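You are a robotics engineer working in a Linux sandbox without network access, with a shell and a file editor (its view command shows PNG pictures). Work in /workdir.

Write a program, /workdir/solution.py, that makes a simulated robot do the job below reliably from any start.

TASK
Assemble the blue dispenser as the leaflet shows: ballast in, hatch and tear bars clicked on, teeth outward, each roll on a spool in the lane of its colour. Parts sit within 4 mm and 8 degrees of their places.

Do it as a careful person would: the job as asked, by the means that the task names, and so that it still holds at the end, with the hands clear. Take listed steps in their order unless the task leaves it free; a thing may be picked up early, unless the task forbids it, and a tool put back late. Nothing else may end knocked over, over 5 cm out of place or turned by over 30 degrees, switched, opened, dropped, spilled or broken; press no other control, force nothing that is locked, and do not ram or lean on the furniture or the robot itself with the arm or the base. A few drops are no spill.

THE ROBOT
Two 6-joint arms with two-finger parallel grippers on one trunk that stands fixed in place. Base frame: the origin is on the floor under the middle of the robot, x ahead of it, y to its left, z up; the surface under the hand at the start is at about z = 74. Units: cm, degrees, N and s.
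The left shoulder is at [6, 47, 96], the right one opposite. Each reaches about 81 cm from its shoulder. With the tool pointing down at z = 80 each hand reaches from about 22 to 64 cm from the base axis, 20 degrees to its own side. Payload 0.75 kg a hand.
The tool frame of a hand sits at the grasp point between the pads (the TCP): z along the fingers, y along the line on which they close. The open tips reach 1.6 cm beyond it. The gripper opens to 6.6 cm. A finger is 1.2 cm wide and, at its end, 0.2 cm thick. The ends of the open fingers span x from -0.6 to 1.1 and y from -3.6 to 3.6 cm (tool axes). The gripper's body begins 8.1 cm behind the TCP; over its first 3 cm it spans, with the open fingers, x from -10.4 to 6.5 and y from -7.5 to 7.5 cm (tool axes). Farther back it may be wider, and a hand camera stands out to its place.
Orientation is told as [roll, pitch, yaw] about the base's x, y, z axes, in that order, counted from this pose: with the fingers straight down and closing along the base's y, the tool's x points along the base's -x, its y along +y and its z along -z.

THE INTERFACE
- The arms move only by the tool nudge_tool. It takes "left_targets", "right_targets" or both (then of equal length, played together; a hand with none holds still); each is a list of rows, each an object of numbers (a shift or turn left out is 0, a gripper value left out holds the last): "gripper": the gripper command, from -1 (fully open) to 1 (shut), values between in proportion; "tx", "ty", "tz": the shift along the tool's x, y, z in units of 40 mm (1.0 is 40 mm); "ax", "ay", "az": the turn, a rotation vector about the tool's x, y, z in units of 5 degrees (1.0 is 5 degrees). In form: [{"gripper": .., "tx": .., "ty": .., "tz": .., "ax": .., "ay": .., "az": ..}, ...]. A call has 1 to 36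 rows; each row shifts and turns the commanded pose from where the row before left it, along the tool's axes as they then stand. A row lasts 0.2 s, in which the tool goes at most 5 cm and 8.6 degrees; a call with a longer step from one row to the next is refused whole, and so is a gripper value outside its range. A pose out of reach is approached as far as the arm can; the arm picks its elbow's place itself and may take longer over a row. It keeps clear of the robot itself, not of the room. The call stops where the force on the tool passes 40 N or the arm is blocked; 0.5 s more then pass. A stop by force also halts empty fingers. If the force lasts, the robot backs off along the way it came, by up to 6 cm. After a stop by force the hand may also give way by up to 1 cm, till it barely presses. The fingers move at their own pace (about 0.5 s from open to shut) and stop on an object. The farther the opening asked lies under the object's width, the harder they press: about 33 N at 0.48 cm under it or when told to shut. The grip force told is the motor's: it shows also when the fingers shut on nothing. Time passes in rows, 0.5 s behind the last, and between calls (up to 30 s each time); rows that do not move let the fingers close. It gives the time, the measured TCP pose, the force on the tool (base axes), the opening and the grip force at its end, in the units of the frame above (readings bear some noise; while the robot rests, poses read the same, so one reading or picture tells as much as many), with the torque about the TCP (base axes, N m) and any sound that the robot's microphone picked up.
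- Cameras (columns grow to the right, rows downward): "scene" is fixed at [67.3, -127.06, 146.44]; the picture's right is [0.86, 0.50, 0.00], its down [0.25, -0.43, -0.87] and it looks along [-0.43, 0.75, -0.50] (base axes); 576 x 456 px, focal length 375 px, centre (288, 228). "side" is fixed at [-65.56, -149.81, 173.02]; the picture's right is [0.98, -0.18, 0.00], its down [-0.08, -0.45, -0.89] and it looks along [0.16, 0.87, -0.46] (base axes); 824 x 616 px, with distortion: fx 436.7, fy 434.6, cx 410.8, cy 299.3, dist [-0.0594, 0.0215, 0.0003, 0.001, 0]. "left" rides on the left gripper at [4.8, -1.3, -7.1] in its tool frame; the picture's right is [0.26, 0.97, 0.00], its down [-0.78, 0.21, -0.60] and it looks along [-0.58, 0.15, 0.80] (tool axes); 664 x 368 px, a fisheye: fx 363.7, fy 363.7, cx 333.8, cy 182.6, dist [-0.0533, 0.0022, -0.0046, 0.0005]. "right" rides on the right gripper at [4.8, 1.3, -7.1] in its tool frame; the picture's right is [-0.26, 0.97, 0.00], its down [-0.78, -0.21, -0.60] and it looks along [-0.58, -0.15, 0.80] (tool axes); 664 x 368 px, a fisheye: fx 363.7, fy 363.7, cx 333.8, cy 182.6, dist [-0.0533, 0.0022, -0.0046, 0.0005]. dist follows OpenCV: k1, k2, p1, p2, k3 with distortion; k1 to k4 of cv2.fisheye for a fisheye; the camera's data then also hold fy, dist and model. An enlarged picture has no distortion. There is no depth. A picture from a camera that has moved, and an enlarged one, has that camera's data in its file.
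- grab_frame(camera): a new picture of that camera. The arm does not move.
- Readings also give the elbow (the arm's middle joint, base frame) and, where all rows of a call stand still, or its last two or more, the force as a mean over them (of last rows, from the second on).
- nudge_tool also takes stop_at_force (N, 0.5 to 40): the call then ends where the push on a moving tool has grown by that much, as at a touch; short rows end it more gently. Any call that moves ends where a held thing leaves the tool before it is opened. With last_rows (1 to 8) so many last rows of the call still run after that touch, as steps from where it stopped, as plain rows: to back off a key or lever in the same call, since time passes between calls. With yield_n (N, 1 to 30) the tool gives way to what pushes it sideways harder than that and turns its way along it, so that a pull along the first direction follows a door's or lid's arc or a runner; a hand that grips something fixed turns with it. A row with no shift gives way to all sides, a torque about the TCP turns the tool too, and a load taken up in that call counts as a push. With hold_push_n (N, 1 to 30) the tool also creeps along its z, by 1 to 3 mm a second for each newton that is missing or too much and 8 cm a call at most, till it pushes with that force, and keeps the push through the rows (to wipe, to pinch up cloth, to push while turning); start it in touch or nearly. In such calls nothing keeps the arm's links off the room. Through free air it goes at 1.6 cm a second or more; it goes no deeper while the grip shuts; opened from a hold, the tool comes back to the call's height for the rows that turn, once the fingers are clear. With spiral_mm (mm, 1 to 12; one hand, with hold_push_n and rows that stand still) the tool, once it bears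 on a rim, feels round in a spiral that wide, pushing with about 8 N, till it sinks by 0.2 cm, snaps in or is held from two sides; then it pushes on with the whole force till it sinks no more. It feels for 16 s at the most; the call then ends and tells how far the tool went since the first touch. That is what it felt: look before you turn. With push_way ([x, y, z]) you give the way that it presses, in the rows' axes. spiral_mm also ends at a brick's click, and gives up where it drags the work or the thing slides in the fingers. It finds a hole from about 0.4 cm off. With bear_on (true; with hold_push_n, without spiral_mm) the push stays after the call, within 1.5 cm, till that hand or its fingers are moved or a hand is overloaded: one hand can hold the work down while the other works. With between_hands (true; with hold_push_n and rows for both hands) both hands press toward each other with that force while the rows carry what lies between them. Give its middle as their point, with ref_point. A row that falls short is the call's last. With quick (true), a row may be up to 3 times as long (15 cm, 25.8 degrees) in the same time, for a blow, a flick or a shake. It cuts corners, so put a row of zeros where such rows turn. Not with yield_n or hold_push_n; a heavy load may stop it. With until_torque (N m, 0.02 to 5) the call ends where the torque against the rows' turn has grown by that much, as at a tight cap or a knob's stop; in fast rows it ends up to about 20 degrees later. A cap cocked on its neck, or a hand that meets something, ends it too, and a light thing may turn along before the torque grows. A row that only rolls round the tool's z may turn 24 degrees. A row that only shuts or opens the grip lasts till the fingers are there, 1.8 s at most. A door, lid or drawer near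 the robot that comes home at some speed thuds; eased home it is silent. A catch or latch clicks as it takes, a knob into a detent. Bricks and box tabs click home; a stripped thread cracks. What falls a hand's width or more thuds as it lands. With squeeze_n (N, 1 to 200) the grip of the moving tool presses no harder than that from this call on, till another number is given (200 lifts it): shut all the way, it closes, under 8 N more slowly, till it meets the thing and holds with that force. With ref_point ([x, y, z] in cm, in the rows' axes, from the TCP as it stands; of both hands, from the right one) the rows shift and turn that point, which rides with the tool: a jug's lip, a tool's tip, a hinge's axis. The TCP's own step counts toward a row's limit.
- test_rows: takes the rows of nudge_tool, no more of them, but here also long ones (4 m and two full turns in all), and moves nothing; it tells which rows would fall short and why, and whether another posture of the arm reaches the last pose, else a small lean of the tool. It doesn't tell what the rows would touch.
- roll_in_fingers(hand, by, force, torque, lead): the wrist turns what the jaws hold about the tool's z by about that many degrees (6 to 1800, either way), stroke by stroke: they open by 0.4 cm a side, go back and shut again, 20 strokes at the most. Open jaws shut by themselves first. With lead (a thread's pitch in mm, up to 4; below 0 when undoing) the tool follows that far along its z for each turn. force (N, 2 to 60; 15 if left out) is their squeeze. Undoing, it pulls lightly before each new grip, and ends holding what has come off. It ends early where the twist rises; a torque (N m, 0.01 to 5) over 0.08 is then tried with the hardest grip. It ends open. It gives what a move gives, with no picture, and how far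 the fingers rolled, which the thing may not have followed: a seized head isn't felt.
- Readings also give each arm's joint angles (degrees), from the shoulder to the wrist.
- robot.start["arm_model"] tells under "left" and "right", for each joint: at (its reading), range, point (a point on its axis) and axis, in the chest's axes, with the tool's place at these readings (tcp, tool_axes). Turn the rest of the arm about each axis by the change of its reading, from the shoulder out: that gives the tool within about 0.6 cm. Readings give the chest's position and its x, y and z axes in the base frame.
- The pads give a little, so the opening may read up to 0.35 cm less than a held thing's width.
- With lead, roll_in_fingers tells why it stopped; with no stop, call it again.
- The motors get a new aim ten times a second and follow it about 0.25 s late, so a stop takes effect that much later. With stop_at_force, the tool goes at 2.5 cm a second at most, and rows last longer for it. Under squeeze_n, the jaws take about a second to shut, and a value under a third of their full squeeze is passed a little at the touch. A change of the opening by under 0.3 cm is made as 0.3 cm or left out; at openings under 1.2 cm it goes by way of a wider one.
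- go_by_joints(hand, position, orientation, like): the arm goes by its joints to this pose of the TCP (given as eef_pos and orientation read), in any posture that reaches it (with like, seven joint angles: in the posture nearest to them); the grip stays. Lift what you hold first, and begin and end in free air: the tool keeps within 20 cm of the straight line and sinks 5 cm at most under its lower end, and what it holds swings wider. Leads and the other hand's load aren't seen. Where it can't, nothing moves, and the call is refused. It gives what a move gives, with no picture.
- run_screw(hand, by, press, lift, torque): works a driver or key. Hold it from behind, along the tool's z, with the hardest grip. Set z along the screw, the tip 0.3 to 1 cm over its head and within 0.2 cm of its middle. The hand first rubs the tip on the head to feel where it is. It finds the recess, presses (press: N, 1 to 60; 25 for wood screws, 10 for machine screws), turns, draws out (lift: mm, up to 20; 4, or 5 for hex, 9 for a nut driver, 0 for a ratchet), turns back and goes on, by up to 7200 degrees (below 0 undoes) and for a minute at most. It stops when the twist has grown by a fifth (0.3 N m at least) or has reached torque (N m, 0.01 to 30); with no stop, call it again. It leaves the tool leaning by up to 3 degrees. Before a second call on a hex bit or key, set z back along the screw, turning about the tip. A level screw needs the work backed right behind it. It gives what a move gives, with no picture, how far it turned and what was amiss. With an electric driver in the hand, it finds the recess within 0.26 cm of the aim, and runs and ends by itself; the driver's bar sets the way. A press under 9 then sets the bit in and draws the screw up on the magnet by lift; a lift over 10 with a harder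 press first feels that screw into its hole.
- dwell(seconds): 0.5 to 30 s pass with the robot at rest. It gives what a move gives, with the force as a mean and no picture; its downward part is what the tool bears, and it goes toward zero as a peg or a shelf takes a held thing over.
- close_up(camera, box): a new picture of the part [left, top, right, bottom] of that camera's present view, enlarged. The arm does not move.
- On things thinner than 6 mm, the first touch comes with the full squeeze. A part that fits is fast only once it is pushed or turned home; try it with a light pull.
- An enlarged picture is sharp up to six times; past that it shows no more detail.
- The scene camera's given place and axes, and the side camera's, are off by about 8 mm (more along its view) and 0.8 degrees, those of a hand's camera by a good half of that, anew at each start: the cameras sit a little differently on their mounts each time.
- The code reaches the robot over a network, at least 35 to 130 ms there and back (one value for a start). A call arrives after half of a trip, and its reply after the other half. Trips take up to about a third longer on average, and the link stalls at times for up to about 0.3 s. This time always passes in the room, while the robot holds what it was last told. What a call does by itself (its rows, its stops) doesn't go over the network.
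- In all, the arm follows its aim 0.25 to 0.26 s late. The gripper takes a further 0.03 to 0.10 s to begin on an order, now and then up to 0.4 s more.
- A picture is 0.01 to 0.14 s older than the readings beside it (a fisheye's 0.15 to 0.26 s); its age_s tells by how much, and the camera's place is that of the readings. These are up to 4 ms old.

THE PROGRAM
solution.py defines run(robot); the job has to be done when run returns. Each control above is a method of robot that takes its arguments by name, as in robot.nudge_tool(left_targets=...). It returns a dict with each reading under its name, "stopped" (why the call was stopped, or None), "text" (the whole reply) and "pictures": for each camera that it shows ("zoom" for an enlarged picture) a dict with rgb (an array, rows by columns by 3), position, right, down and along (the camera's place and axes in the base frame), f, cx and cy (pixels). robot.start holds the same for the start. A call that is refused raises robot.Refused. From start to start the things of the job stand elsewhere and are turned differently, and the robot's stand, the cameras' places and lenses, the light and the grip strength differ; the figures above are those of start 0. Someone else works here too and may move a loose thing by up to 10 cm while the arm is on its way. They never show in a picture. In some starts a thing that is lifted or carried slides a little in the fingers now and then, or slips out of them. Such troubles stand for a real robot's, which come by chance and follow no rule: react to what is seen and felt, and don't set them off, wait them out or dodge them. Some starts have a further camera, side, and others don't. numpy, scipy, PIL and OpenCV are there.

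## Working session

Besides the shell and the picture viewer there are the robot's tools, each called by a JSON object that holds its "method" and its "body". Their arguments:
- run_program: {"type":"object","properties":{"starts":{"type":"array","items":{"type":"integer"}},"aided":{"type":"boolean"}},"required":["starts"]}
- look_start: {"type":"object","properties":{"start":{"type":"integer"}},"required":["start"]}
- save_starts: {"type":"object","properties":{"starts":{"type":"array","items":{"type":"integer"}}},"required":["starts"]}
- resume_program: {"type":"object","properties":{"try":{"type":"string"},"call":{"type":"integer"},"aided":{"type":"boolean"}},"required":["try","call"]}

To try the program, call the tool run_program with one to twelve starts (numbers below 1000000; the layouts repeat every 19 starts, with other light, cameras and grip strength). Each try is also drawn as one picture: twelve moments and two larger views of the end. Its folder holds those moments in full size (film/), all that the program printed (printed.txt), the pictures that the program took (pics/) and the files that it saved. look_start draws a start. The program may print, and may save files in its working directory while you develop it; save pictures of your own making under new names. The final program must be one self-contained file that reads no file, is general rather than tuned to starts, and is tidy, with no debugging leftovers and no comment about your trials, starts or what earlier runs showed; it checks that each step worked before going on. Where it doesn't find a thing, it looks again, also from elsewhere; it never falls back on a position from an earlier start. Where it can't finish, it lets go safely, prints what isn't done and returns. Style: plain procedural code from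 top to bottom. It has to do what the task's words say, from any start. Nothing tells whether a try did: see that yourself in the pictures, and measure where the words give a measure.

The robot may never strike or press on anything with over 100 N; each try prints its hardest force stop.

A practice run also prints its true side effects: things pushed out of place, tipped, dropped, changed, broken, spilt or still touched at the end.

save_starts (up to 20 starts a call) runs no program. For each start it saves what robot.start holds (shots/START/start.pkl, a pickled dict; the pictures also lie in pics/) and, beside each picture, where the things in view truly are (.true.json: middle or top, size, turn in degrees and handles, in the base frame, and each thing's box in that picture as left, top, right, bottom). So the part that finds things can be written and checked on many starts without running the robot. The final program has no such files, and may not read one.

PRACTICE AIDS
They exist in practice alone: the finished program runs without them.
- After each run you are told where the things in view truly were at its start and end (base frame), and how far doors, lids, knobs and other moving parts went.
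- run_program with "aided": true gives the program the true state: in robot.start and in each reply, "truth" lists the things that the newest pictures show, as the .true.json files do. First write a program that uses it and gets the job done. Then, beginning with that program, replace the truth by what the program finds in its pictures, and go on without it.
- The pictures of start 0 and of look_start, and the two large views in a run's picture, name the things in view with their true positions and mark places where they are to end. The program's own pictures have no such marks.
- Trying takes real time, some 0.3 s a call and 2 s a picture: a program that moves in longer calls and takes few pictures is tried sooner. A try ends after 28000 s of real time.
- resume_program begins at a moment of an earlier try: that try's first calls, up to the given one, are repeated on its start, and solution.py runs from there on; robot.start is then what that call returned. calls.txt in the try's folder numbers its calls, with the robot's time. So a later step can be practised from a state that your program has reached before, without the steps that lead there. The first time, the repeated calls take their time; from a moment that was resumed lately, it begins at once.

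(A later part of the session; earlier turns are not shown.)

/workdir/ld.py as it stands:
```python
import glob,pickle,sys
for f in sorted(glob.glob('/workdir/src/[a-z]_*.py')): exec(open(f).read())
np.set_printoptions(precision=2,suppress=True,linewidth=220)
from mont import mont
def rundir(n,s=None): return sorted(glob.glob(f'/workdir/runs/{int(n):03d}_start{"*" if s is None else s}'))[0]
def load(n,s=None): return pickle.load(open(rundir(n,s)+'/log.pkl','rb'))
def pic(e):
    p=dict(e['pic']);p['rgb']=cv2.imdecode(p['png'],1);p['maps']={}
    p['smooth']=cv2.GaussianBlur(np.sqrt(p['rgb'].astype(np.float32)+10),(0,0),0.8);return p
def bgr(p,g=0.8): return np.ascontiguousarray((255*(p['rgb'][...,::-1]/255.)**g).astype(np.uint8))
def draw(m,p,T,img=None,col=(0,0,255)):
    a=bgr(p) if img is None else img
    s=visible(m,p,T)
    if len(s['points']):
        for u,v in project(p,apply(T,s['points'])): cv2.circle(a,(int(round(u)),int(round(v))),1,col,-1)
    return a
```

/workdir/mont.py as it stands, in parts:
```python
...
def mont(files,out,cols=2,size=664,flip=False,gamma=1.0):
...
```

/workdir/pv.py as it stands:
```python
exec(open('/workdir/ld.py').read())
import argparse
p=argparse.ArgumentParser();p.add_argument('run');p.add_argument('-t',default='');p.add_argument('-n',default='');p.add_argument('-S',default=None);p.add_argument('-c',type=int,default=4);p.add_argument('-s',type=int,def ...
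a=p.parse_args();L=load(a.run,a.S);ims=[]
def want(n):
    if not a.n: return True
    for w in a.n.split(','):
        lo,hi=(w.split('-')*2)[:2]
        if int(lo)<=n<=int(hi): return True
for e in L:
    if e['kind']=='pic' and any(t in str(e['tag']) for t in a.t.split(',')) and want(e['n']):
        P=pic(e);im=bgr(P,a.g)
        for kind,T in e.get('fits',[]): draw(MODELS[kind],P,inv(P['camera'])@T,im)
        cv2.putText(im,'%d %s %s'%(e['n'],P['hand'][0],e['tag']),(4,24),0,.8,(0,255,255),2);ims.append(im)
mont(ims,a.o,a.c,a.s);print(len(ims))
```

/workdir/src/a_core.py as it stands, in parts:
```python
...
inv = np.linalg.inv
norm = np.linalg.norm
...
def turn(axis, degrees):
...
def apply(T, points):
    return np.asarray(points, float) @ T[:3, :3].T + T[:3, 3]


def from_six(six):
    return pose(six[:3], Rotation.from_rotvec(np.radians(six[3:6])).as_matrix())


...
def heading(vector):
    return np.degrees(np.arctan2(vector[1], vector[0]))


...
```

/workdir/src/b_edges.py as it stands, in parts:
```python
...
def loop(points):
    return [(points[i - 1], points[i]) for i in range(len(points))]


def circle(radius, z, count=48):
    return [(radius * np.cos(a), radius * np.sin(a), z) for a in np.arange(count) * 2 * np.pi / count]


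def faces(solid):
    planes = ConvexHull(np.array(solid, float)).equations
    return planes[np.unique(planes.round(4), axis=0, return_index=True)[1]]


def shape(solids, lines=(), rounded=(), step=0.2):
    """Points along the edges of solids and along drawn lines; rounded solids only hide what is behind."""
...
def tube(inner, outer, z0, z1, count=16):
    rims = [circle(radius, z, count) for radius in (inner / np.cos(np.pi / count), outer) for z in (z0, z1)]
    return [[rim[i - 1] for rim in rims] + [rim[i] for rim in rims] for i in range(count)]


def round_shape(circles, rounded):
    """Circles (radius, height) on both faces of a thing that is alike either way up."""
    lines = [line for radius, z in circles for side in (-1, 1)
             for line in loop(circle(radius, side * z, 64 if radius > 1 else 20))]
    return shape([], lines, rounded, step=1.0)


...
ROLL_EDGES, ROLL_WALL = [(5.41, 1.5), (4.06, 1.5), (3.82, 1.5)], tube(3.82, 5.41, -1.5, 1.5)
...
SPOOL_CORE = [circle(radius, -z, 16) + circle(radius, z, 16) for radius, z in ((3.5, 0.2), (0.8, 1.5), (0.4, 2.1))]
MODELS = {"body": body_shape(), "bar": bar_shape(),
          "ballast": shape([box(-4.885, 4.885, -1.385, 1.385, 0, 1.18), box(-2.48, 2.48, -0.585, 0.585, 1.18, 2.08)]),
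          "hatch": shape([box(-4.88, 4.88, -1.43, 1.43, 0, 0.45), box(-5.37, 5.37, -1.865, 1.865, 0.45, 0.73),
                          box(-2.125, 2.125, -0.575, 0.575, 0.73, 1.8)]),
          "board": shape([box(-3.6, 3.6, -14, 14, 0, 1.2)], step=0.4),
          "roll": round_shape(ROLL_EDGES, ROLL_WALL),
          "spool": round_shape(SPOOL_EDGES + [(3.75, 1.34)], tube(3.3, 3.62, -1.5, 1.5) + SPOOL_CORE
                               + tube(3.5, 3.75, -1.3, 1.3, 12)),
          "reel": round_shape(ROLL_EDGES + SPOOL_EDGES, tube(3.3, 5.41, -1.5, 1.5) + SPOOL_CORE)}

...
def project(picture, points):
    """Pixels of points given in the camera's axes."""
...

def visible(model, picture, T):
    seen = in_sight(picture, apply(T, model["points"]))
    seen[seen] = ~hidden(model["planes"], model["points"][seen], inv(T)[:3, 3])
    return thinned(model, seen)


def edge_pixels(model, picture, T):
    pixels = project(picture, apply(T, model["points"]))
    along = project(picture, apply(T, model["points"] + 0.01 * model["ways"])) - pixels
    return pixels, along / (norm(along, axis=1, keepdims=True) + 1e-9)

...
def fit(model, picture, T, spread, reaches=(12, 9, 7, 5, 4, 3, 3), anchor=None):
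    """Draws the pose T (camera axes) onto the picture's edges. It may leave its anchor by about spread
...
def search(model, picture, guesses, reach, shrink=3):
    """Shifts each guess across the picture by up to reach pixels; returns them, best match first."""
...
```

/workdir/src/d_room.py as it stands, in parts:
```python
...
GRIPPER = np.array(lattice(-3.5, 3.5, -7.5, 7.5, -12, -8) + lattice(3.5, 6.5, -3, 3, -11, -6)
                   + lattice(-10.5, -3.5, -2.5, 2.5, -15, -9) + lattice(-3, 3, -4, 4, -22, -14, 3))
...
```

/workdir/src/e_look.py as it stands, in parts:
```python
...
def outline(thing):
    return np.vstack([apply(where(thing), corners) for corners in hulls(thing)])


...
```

{"method": "resume_program", "body": {"try": "014_start9", "call": 31, "aided": true}}

```text
start 9: the program ran to its end; ended at 218 s after 67 calls; force stops 0; side effects: none; picture: runs/017_start9/film.png
truly, at the start (base frame, cm): blue dispenser body middle [42.9, -0.1, 78.6], turned -83.0 degrees; axle spool middle [28.9, 14.5, 76.7], turned 93.0 degrees; cream stay tape roll middle [51.9, -40.3, 75.5], turned 179.0 degrees; axle spool middle [38.9, 15.1, 76.7], turned 93.0 degrees; purple stay tape roll middle [55.8, 32.3, 75.5], turned 149.0 degrees; axle spool middle [48.9, 15.7, 76.7], turned 93.0 degrees; red stay tape roll middle [29.7, 26.0, 75.5], turned -84.0 degrees; iron ballast weight middle [34.5, -32.2, 75.0], turned -164.0 degrees; steel tear bar middle [60.6, -16.8, 74.5], turned 140.0 degrees; steel tear bar middle [59.7, -7.8, 74.5], turned -27.0 degrees; steel tear bar middle [41.8, -23.7, 74.5], turned 71.0 degrees; black ballast hatch middle [48.6, -19.7, 74.9], turned 105.0 degrees; spool board middle [38.9, 15.1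, 74.6], turned -87.0 degrees
truly, at the end (base frame, cm): blue dispenser body middle [42.9, -0.1, 78.6], turned -83.0 degrees; axle spool middle [29.4, 14.2, 76.7], turned 93.0 degrees; cream stay tape roll middle [51.9, -40.3, 75.5], turned 179.0 degrees; axle spool middle [50.9, -28.4, 76.2], turned -133.0 degrees; purple stay tape roll middle [55.8, 32.3, 75.5], turned 149.0 degrees; axle spool middle [49.3, 15.4, 76.7], turned 93.0 degrees; red stay tape roll middle [48.9, -18.4, 76.6], turned -86.0 degrees; iron ballast weight middle [34.5, -32.2, 75.0], turned -164.0 degrees; steel tear bar middle [60.6, -16.8, 74.5], turned 140.0 degrees; steel tear bar middle [59.7, -7.8, 74.5], turned -27.0 degrees; steel tear bar middle [41.8, -23.7, 74.5], turned 71.0 degrees; black ballast hatch middle [48.5, -20.6, 74.9], turned 105.0 degrees; spool board middle [39.4, 14.8, 74.6], turned -87.0 degrees; dispenser leaflet middle [78.7, 10.3, 87.3], turned -83.0 degrees
.11] F [-0.8, -0.4, 5.1] 1.4
CHECKPOINT 59
clear      n=61 err [-0.18  0.3  -0.65  1.08  0.05 -0.35] F [-0.8, 1.4, -7.8] open 3.2 0.1
reel 0.60314083 [ 0.01 -0.57  0.01 -0.04 -0.05 -0.01]
seen reel 0.56049365 [ 0.39 -0.65  0.01 -0.04 -0.14 -0.  ]
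settle 0.10384249553293762
hover      n=65 err [-0.03 -0.1  -0.02  0.03 -0.49  0.18] F [1.4, -2.3, 4.7] open 3.5 0.0
low        n=66 err [-0.12  0.15 -0.05 -0.3   0.38 -0.25] F [-3.3, 1.4, 4.0] open 3.5 0.1
down       n=67 err [-0.06  0.18 -0.12 -0.12  0.57 -0.57] F [-5.8, 4.2, 4.5] open 3.5 0.0
shut       n=68 err [ 0.09  0.05 -0.16  0.27  0.06 -0.49] F [3.1, -2.5, 5.0] open 1.9 33.3
up         n=69 err [-0.05  0.1   0.25 -0.3  -0.05  0.3 ] F [0.4, 1.2, -9.7] open 1.9 33.1
inhand 0.31719983 [ 0.03  0.24  0.07 -0.57 -0.24 -0.  ]
CHECKPOINT 70
meet 0.7272723882175102 2.329314708709717 [45.1  12.08 93.55] [-0.41 -0.6  -0.69] [-26.77  40.14  65.35 -44.1   85.76  30.44]
inhand 0.431692 [ 0.17 -0.03 -0.03 -0.8  -0.06 -0.  ]
[  54.85   23.4    74.76    8.55   42.88 -100.51]
taker sees 0.8759124 [ 0.11  0.23 -0.2   0.03 -0.12  0.  ]
CHECKPOINT 74
taker      n=76 err [-0.    0.08  0.    0.01  0.29 -0.44] F [-8.3, -14.3, -0.6] open 6.6 0.0
shut       n=77 err [ 0.05  0.18  0.09  0.41  0.26 -0.44] F [-9.5, -14.7, -0.2] open 2.9 33.0
giver      n=80 err [ 0.   -0.    0.    0.05 -0.06 -0.35] F [-0.2, 0.0, 2.7] open 3.45 0.1
taker      n=80 err [ 0.06  0.17 -0.11  0.21  0.27 -0.44] F [-8.3, -13.2, -0.2] open 2.92 33.7
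inhand 0.4397311 [-0.02  0.02  0.05  0.14 -0.17  0.  ]
CHECKPOINT 84
0.2545828646753249
inhand 0.39247096 [ 0.01  0.1  -0.01 -0.71  0.53 -0.  ]
body 0.6881522 [ 0.02 -0.12 -0.03 -0.01 -0.03  0.1 ]
settle 0.05382585537607369 2
over       n=88 rel [ 0.67 -8.19 -0.01 -0.18  0.08  0.12] F [2.5, 4.0, 4.0] 2.9
CHECKPOINT 88
push       n=89 rel [ 0.43 -7.14  0.03 -0.18 -0.26  0.41] F [-8.4, -8.6, 1.1] 2.9
push       n=90 rel [ 0.35 -7.04  0.1  -0.2  -0.27  0.71] F [4.6, 3.8, 11.0] 2.92
push       n=91 rel [ 0.31 -7.    0.11 -0.21 -0.28  0.81] F [-7.1, -7.1, 3.3] 2.9
push       n=92 rel [ 0.23 -6.87  0.12 -0.22 -0.29  0.91] F [6.4, 6.8, 14.3] 2.92
push       n=93 rel [ 0.19 -6.79  0.13 -0.35 -0.13  0.99] F [-1.8, -2.0, 6.1] 2.9
unload     n=94 rel [ 0.22 -6.79  0.14 -0.34 -0.12  0.9 ] F [-6.1, -6.6, 2.4] 2.9
clear      n=96 err [-0.   -0.03 -0.38  0.46  0.46  0.39] F [-4.3, -6.1, -6.7] open 3.9 0.1
body 0.84957767 [-0.05 -0.02  0.1  -0.1  -0.18 -0.2 ]
verify 0.41033056 [ 0.23 -6.38  0.12 -0.38 -0.33  1.  ]
CHECKPOINT 98
```

```bash
cd /workdir && sed -n '/^seen roll/,/POINT 59/p' runs/017_start9/printed.txt; python3 pv.py 17 -n 38-100 -c 5 -s 390
```

```text
seen roll 0.9544352 [-0.05  0.04 -0.01  0.05  0.16  1.84]
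settle 0.02634525623462972
hover      n=44 err [ 0.01  0.02 -0.    0.15 -0.07 -0.17] F [1.1, -2.6, 5.2] open 3.4 0.1
low        n=45 err [ 0.02  0.11 -0.03 -0.06 -0.04 -0.23] F [-0.1, -0.4, 4.6] open 3.4 0.1
down       n=46 err [-0.17  0.24 -0.13 -0.76  0.03 -0.16] F [-3.1, 4.3, 5.1] open 3.4 0.0
shut       n=47 err [-0.11  0.12 -0.12 -0.46 -0.07  0.14] F [-0.5, 0.7, 5.3] open 1.35 33.1
up         n=48 err [ 0.14 -0.21  0.33  0.75  0.03 -0.66] F [-1.2, -1.3, -9.3] open 1.35 33.0
inhand 0.5844799 [-0.18  0.05  0.    1.57  0.19  0.  ]
CHECKPOINT 49
0.0004969527778189681
inhand 0.6983914 [-0.02 -0.11 -0.08  0.2   0.72 -0.01]
spool 0.9171 [ 0.23 -0.   -0.01  0.08 -0.04  0.  ]
settle 0.0531382918091875
over       n=54 rel [-0.05 -0.01  3.5 ] axis [0.07 0.14] F [0.2, -2.7, 4.0] 1.35
CHECKPOINT 54
push       n=55 rel [ 0.02 -0.07  2.19] axis [-0.08  0.12] F [1.6, -2.5, 3.9] 1.35
push       n=56 rel [ 0.06 -0.05  1.42] axis [-0.11  0.21] F [2.1, -2.2, 4.3] 1.35
push       n=57 rel [ 0.12 -0.1   0.73] axis [-0.25  0.4 ] F [-4.9, 2.1, 8.5] 1.38
unload     n=58 rel [ 0.1  -0.03  0.53] axis [-0.15  0.11] F [-0.8, -0.4, 5.1] 1.4
CHECKPOINT 59
17
```

View /workdir/v/a.png

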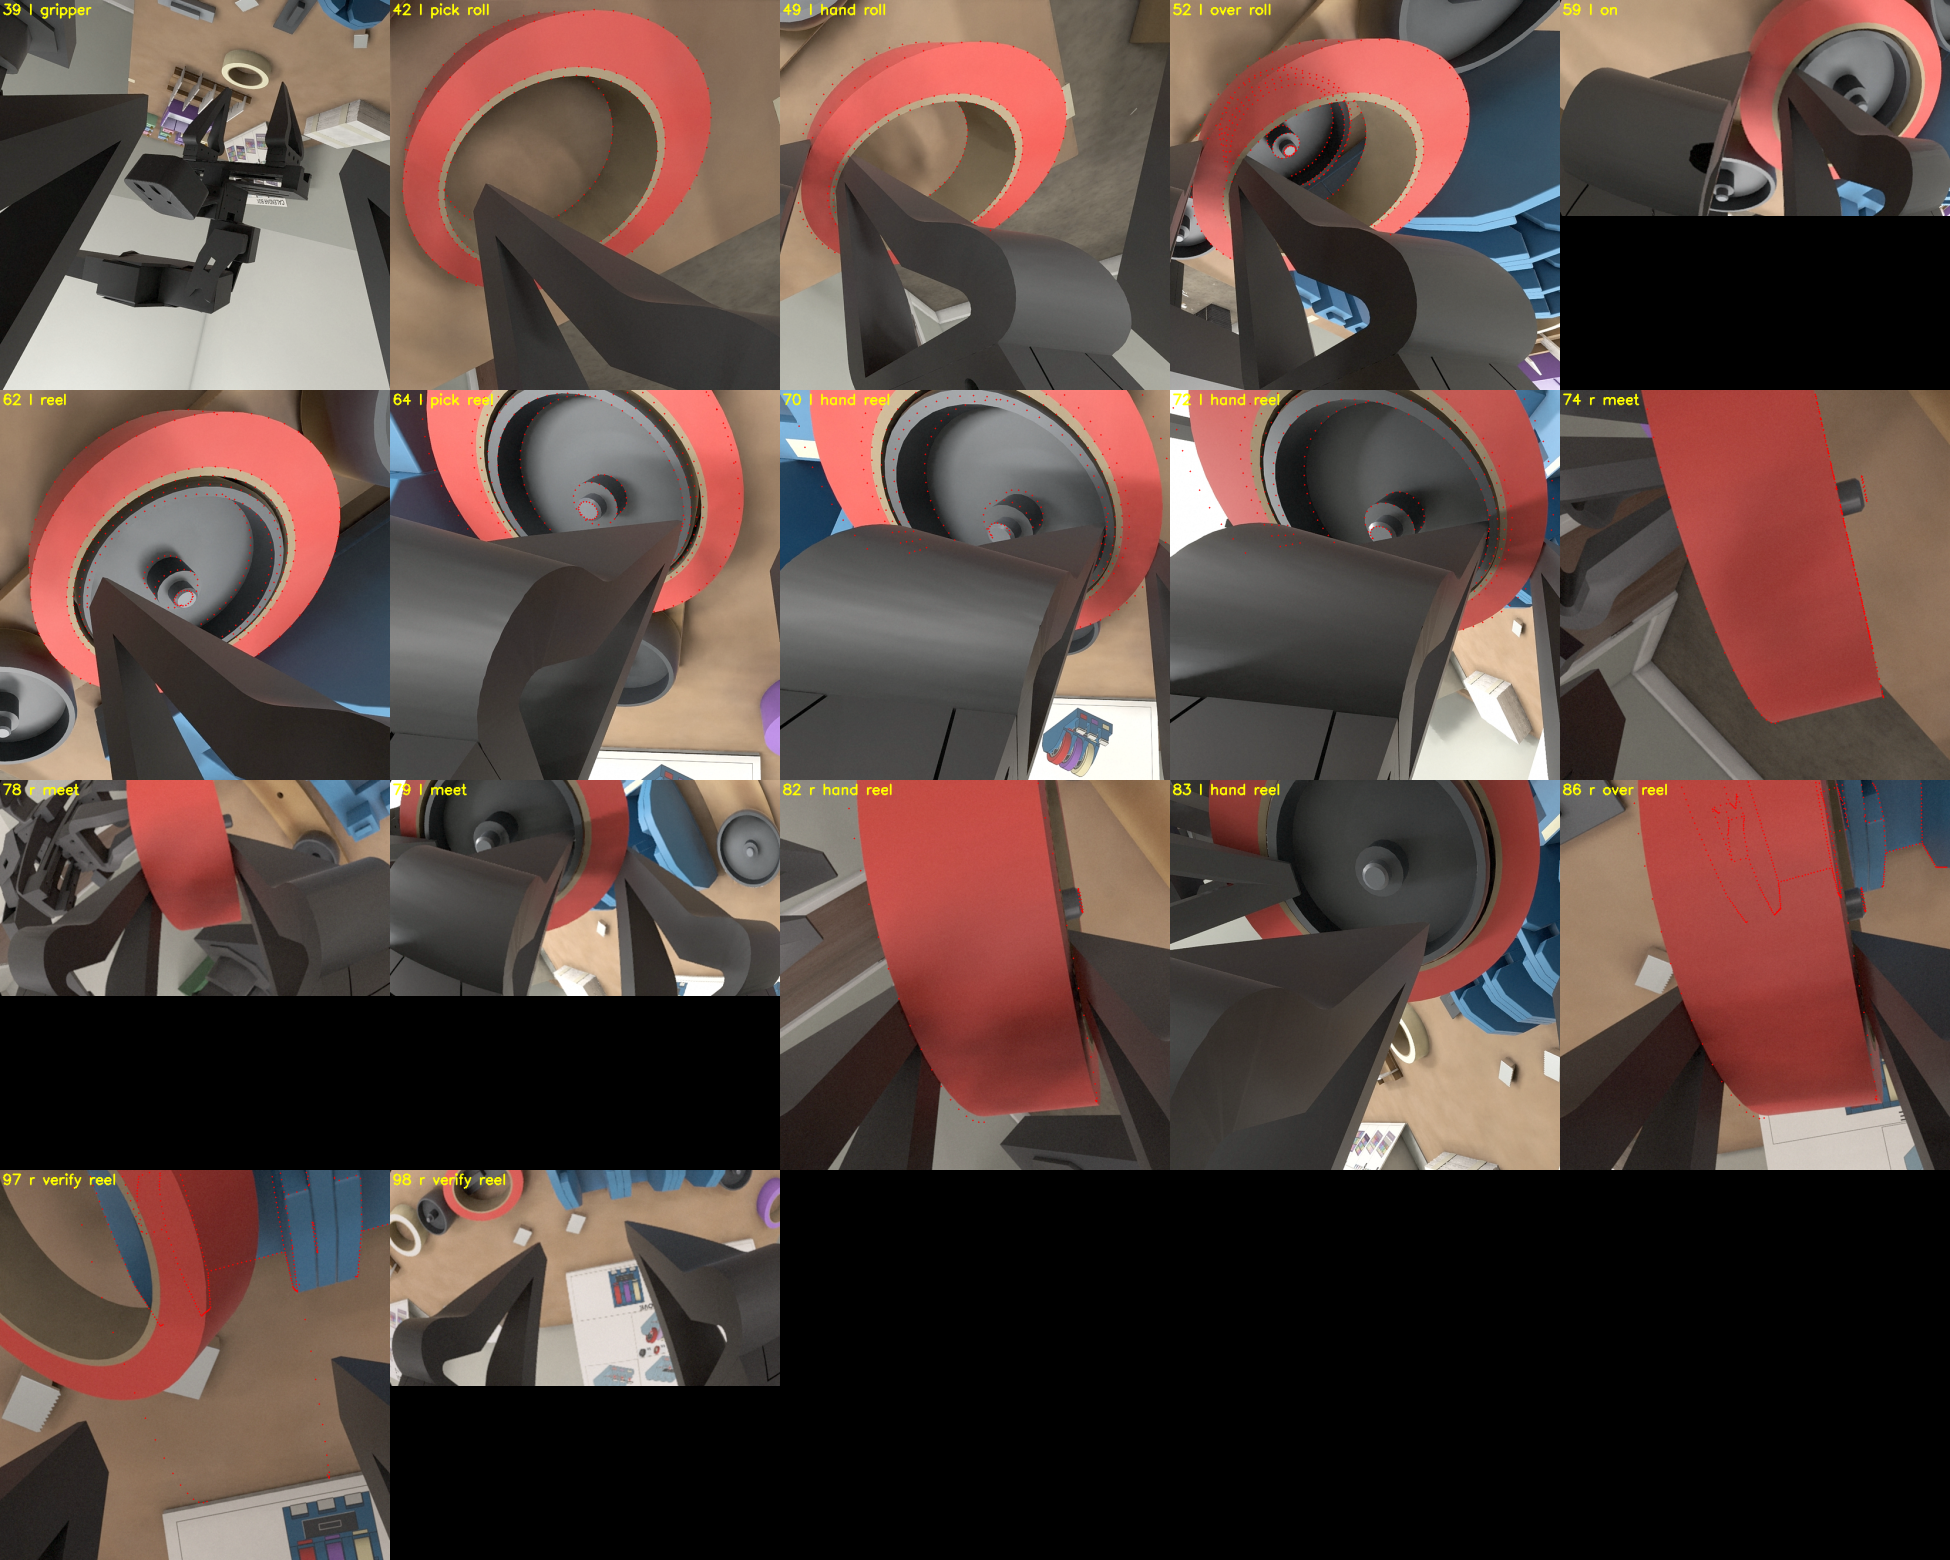

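```bash
cd /workdir && cat > t2.py <<'E'
exec(open('ld.py').read())
L=load(17);ims=[]
for e in L:
    if e['kind']=='pic' and e['n'] in (62,64,74,82,83,86):
        P=pic(e);im=bgr(P,.7)
        for kind,T in e.get('fits',[])[:1]: draw(MODELS[kind],P,inv(P['camera'])@T,im,(0,255,0))
        ims.append(im)
mont(ims,'v/a.png',3,664)
E
python3 t2.py
```

```text
(no output)
```

View /workdir/v/a.png

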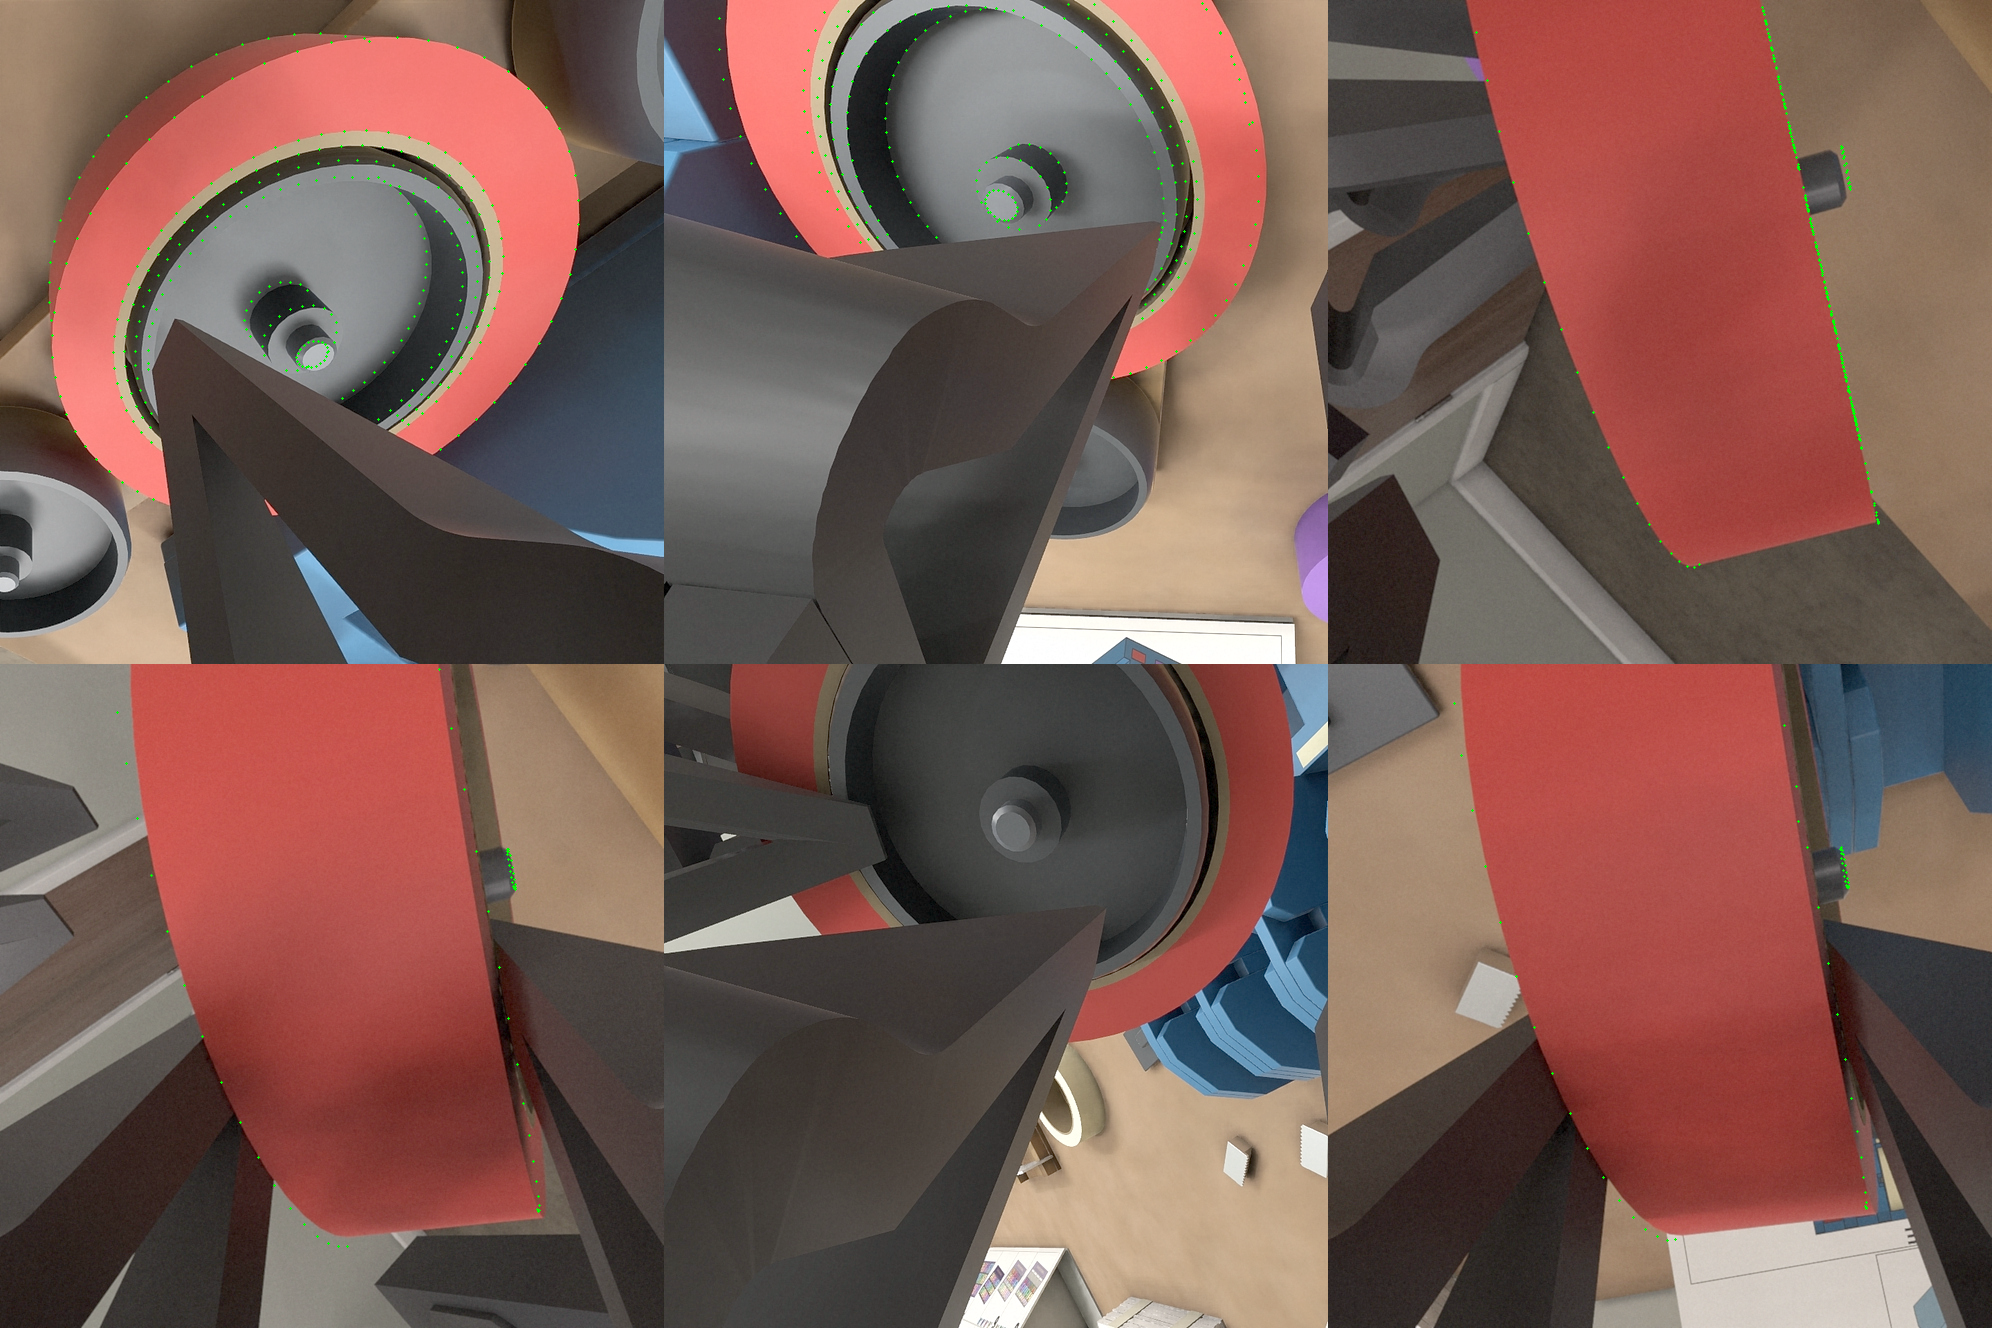

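```bash
cd /workdir && python3 - <<'E'
s=open('src/b_edges.py').read()
s=s.replace('''def round_shape(circles, rounded):
    """Circles (radius, height) on both faces of a thing that is alike either way up."""
    lines = [line for radius, z in circles for side in (-1, 1)
             for line in loop(circle(radius, side * z, 64 if radius > 1 else 20))]
    return shape([], lines, rounded, step=1.0)
''','''def round_shape(circles, rounded, drums):
    """Circles (radius, height) on both faces of a thing that is alike either way up; drums show an outline."""
    rims = [np.array(circle(radius, side * z, int(16 + 24 * radius))) for radius, z in circles for side in (-1, 1)]
    points = np.vstack(rims)
    ways = np.cross([0, 0, 1], points)
    return dict(points=points, ways=ways / norm(ways, axis=1, keepdims=True), drums=drums,
                planes=[faces(solid) for solid in rounded])
''')
s=s.replace('round_shape(ROLL_EDGES, ROLL_WALL)','round_shape(ROLL_EDGES, ROLL_WALL, [(5.41, -1.4, 1.4)])')
s=s.replace('''+ tube(3.5, 3.75, -1.3, 1.3, 12)),''','''+ tube(3.5, 3.75, -1.3, 1.3, 12), [(3.75, -1.2, 1.2)] + STUBS),''')
s=s.replace('''tube(3.3, 5.41, -1.5, 1.5) + SPOOL_CORE)}''','''tube(3.3, 5.41, -1.5, 1.5) + SPOOL_CORE,
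                              [(5.41, -1.4, 1.4)] + STUBS)}''')
s=s.replace('MODELS = {"body"','STUBS = [(0.4, -2.1, -1.6), (0.4, 1.6, 2.1)]\nMODELS = {"body"')
s=s.replace('''def visible(model, picture, T):
''','''def visible(model, picture, T):
    eye = inv(T)[:3, 3]
    for radius, z0, z1 in model.get("drums", ()):
        if norm(eye[:2]) > radius + 0.5:
            spread = np.degrees(np.arccos(radius / norm(eye[:2])))
            sides = [turn("z", heading(eye) + side * spread) @ (radius, 0, z)
                     for side in (-1, 1) for z in np.arange(z0, z1, 0.1)]
            model = dict(model, points=np.vstack([model["points"], sides]),
                         ways=np.vstack([model["ways"], [(0, 0, 1)] * len(sides)]))
''').replace('''model["points"][seen], inv(T)[:3, 3])''','''model["points"][seen], eye)''')
open('src/b_edges.py','w').write(s)
E
cat > t2.py <<'E'
exec(open('ld.py').read())
L=load(17);ims=[];ref=None
E={e['n']:e for e in L if e['kind']=='pic'}
W=E[74]['fits'][0][1]
for n in (62,70,74,78,79,82,83,86):
    e=E[n];P=pic(e);im=bgr(P,.7)
    T0=e['priors'][0][1] if 'priors' in e else W if n<80 else E[82]['fits'][0][1]
    T=inv(P['camera'])@T0;out=[]
    for kind,col in (('roll',(0,255,0)),('spool',(255,255,0))):
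        m=MODELS[kind]
        if kind=='spool' and n in (74,78,82,86): continue
        r=[fit(m,P,G,(1,1,1,8,8,.01),(20,14,10,7,5,4,3,3)) for a in (-5,0,5) for b in (-5,0,5) for G in search(m,P,[T@from_six([0,0,0,a,b,0])],30)]
        q,F=max(r,key=lambda a:a[0]);draw(m,P,F,im,col);Fw=P['camera']@F;out.append(Fw)
        tl=e['tool'] if (P['hand']=='right')==(n>73) else e['other']
        X=inv(tl)@Fw;print(n,P['hand'],kind,round(q,2),'in tool: centre',X[:3,3],'axis',np.degrees(X[:3,2]))
    if len(out)==2: X=inv(out[0])@out[1];print('    spool in roll',X[:3,3],np.degrees(X[:2,2]))
    ims.append(im)
mont(ims,'v/a.png',4,498)
E
python3 t2.py
```

```text
62 left roll 0.89 in tool: centre [-0.01  5.37  5.69] axis [  0.78   1.12 -57.28]
62 left spool 0.66 in tool: centre [-0.04  5.54  5.72] axis [  0.76   1.1  -57.28]
    spool in roll [-0.03 -0.17 -0.02] [-0.03  0.02]
70 left roll 0.55 in tool: centre [ 0.18 -4.41  1.58] axis [  2.13   3.56 -57.15]
70 left spool 0.6 in tool: centre [ 0.25 -4.16  1.74] axis [  0.3   -0.11 -57.29]
    spool in roll [-0.08  0.25 -0.14] [ 1.85 -3.66]
74 right roll 0.92 in tool: centre [ 0.33 -0.7   9.76] axis [  0.25 -57.28  -1.42]
78 right roll 0.93 in tool: centre [0.35 0.21 4.22] axis [  0.14 -57.24   2.45]
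79 left roll 0.75 in tool: centre [ 0.2  -0.04  4.2 ] axis [  0.5  -57.29  -0.31]
79 left spool 0.64 in tool: centre [ 0.24 -0.05  4.35] axis [  0.18 -57.3   -0.18]
    spool in roll [-0.01  0.16  0.01] [-0.35  0.01]
82 right roll 0.51 in tool: centre [0.35 0.47 4.37] axis [  4.61 -57.06   2.47]
83 left roll 0.72 in tool: centre [0.23 0.39 4.35] axis [  0.01 -57.03   5.5 ]
83 left spool 0.79 in tool: centre [ 0.24 -0.05  4.34] axis [  0.28 -57.29  -0.22]
    spool in roll [ 0.03 -0.05  0.44] [ 2.2  -5.29]
86 right roll 0.51 in tool: centre [0.58 0.46 4.21] axis [  1.37 -57.08   4.8 ]
```

View /workdir/v/a.png

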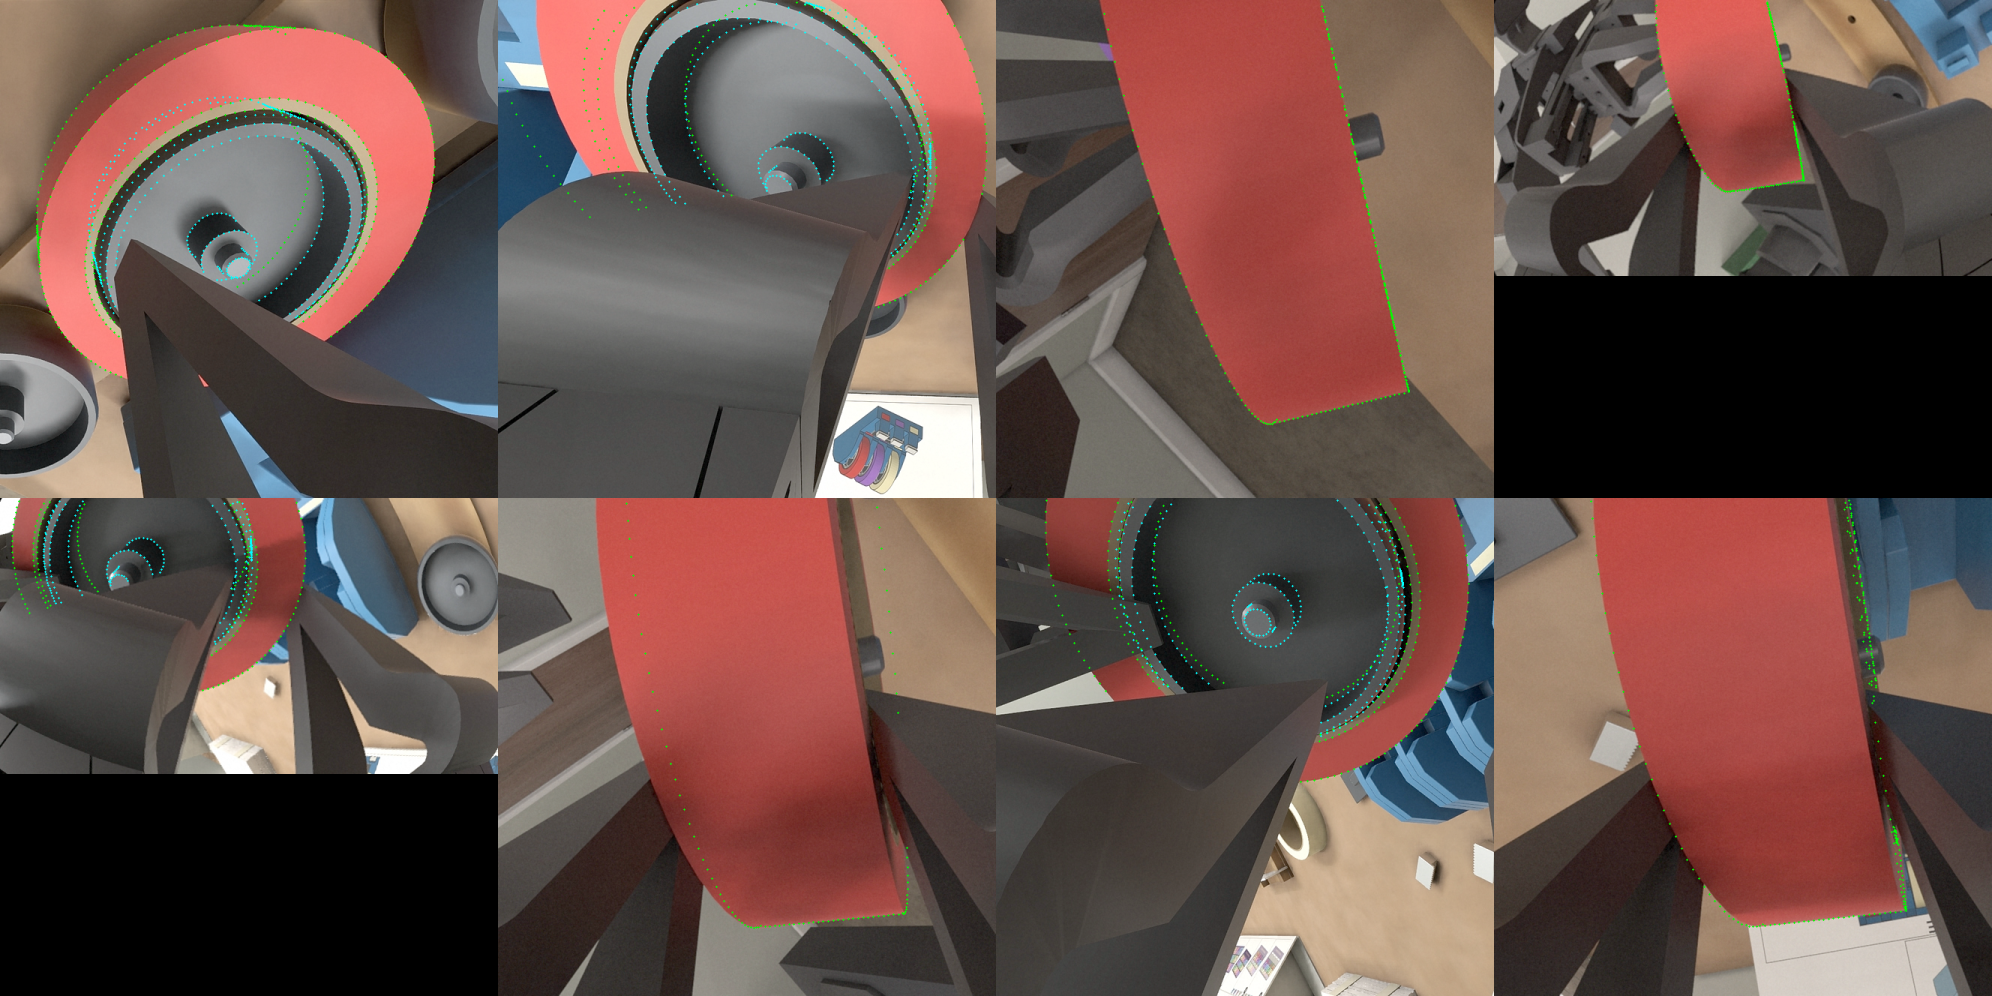

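```bash
cd /workdir && cat > t3.py <<'E'
exec(open('ld.py').read())
L=load(17);ims=[]
for e in L:
    if e['kind']=='pic' and e['tag']=='gripper':
        P=pic(e);im=bgr(P,.45);T=inv(P['camera'])@e['other'];print(inv(T)[:3,3])
        im=cv2.resize(im,None,fx=1.5,fy=1.5,interpolation=cv2.INTER_CUBIC)
        for u,v in 1.5*project(P,apply(T,GRIPPER)): cv2.circle(im,(int(u),int(v)),1,(0,0,255),-1)
        ims.append(im[:760,100:900])
mont(ims,'v/a.png',3,660)
E
python3 t3.py
```

```text
[-16.06  24.59 -12.45]
[ 24.86  15.69 -12.54]
[-24.6  -15.88 -13.03]
```

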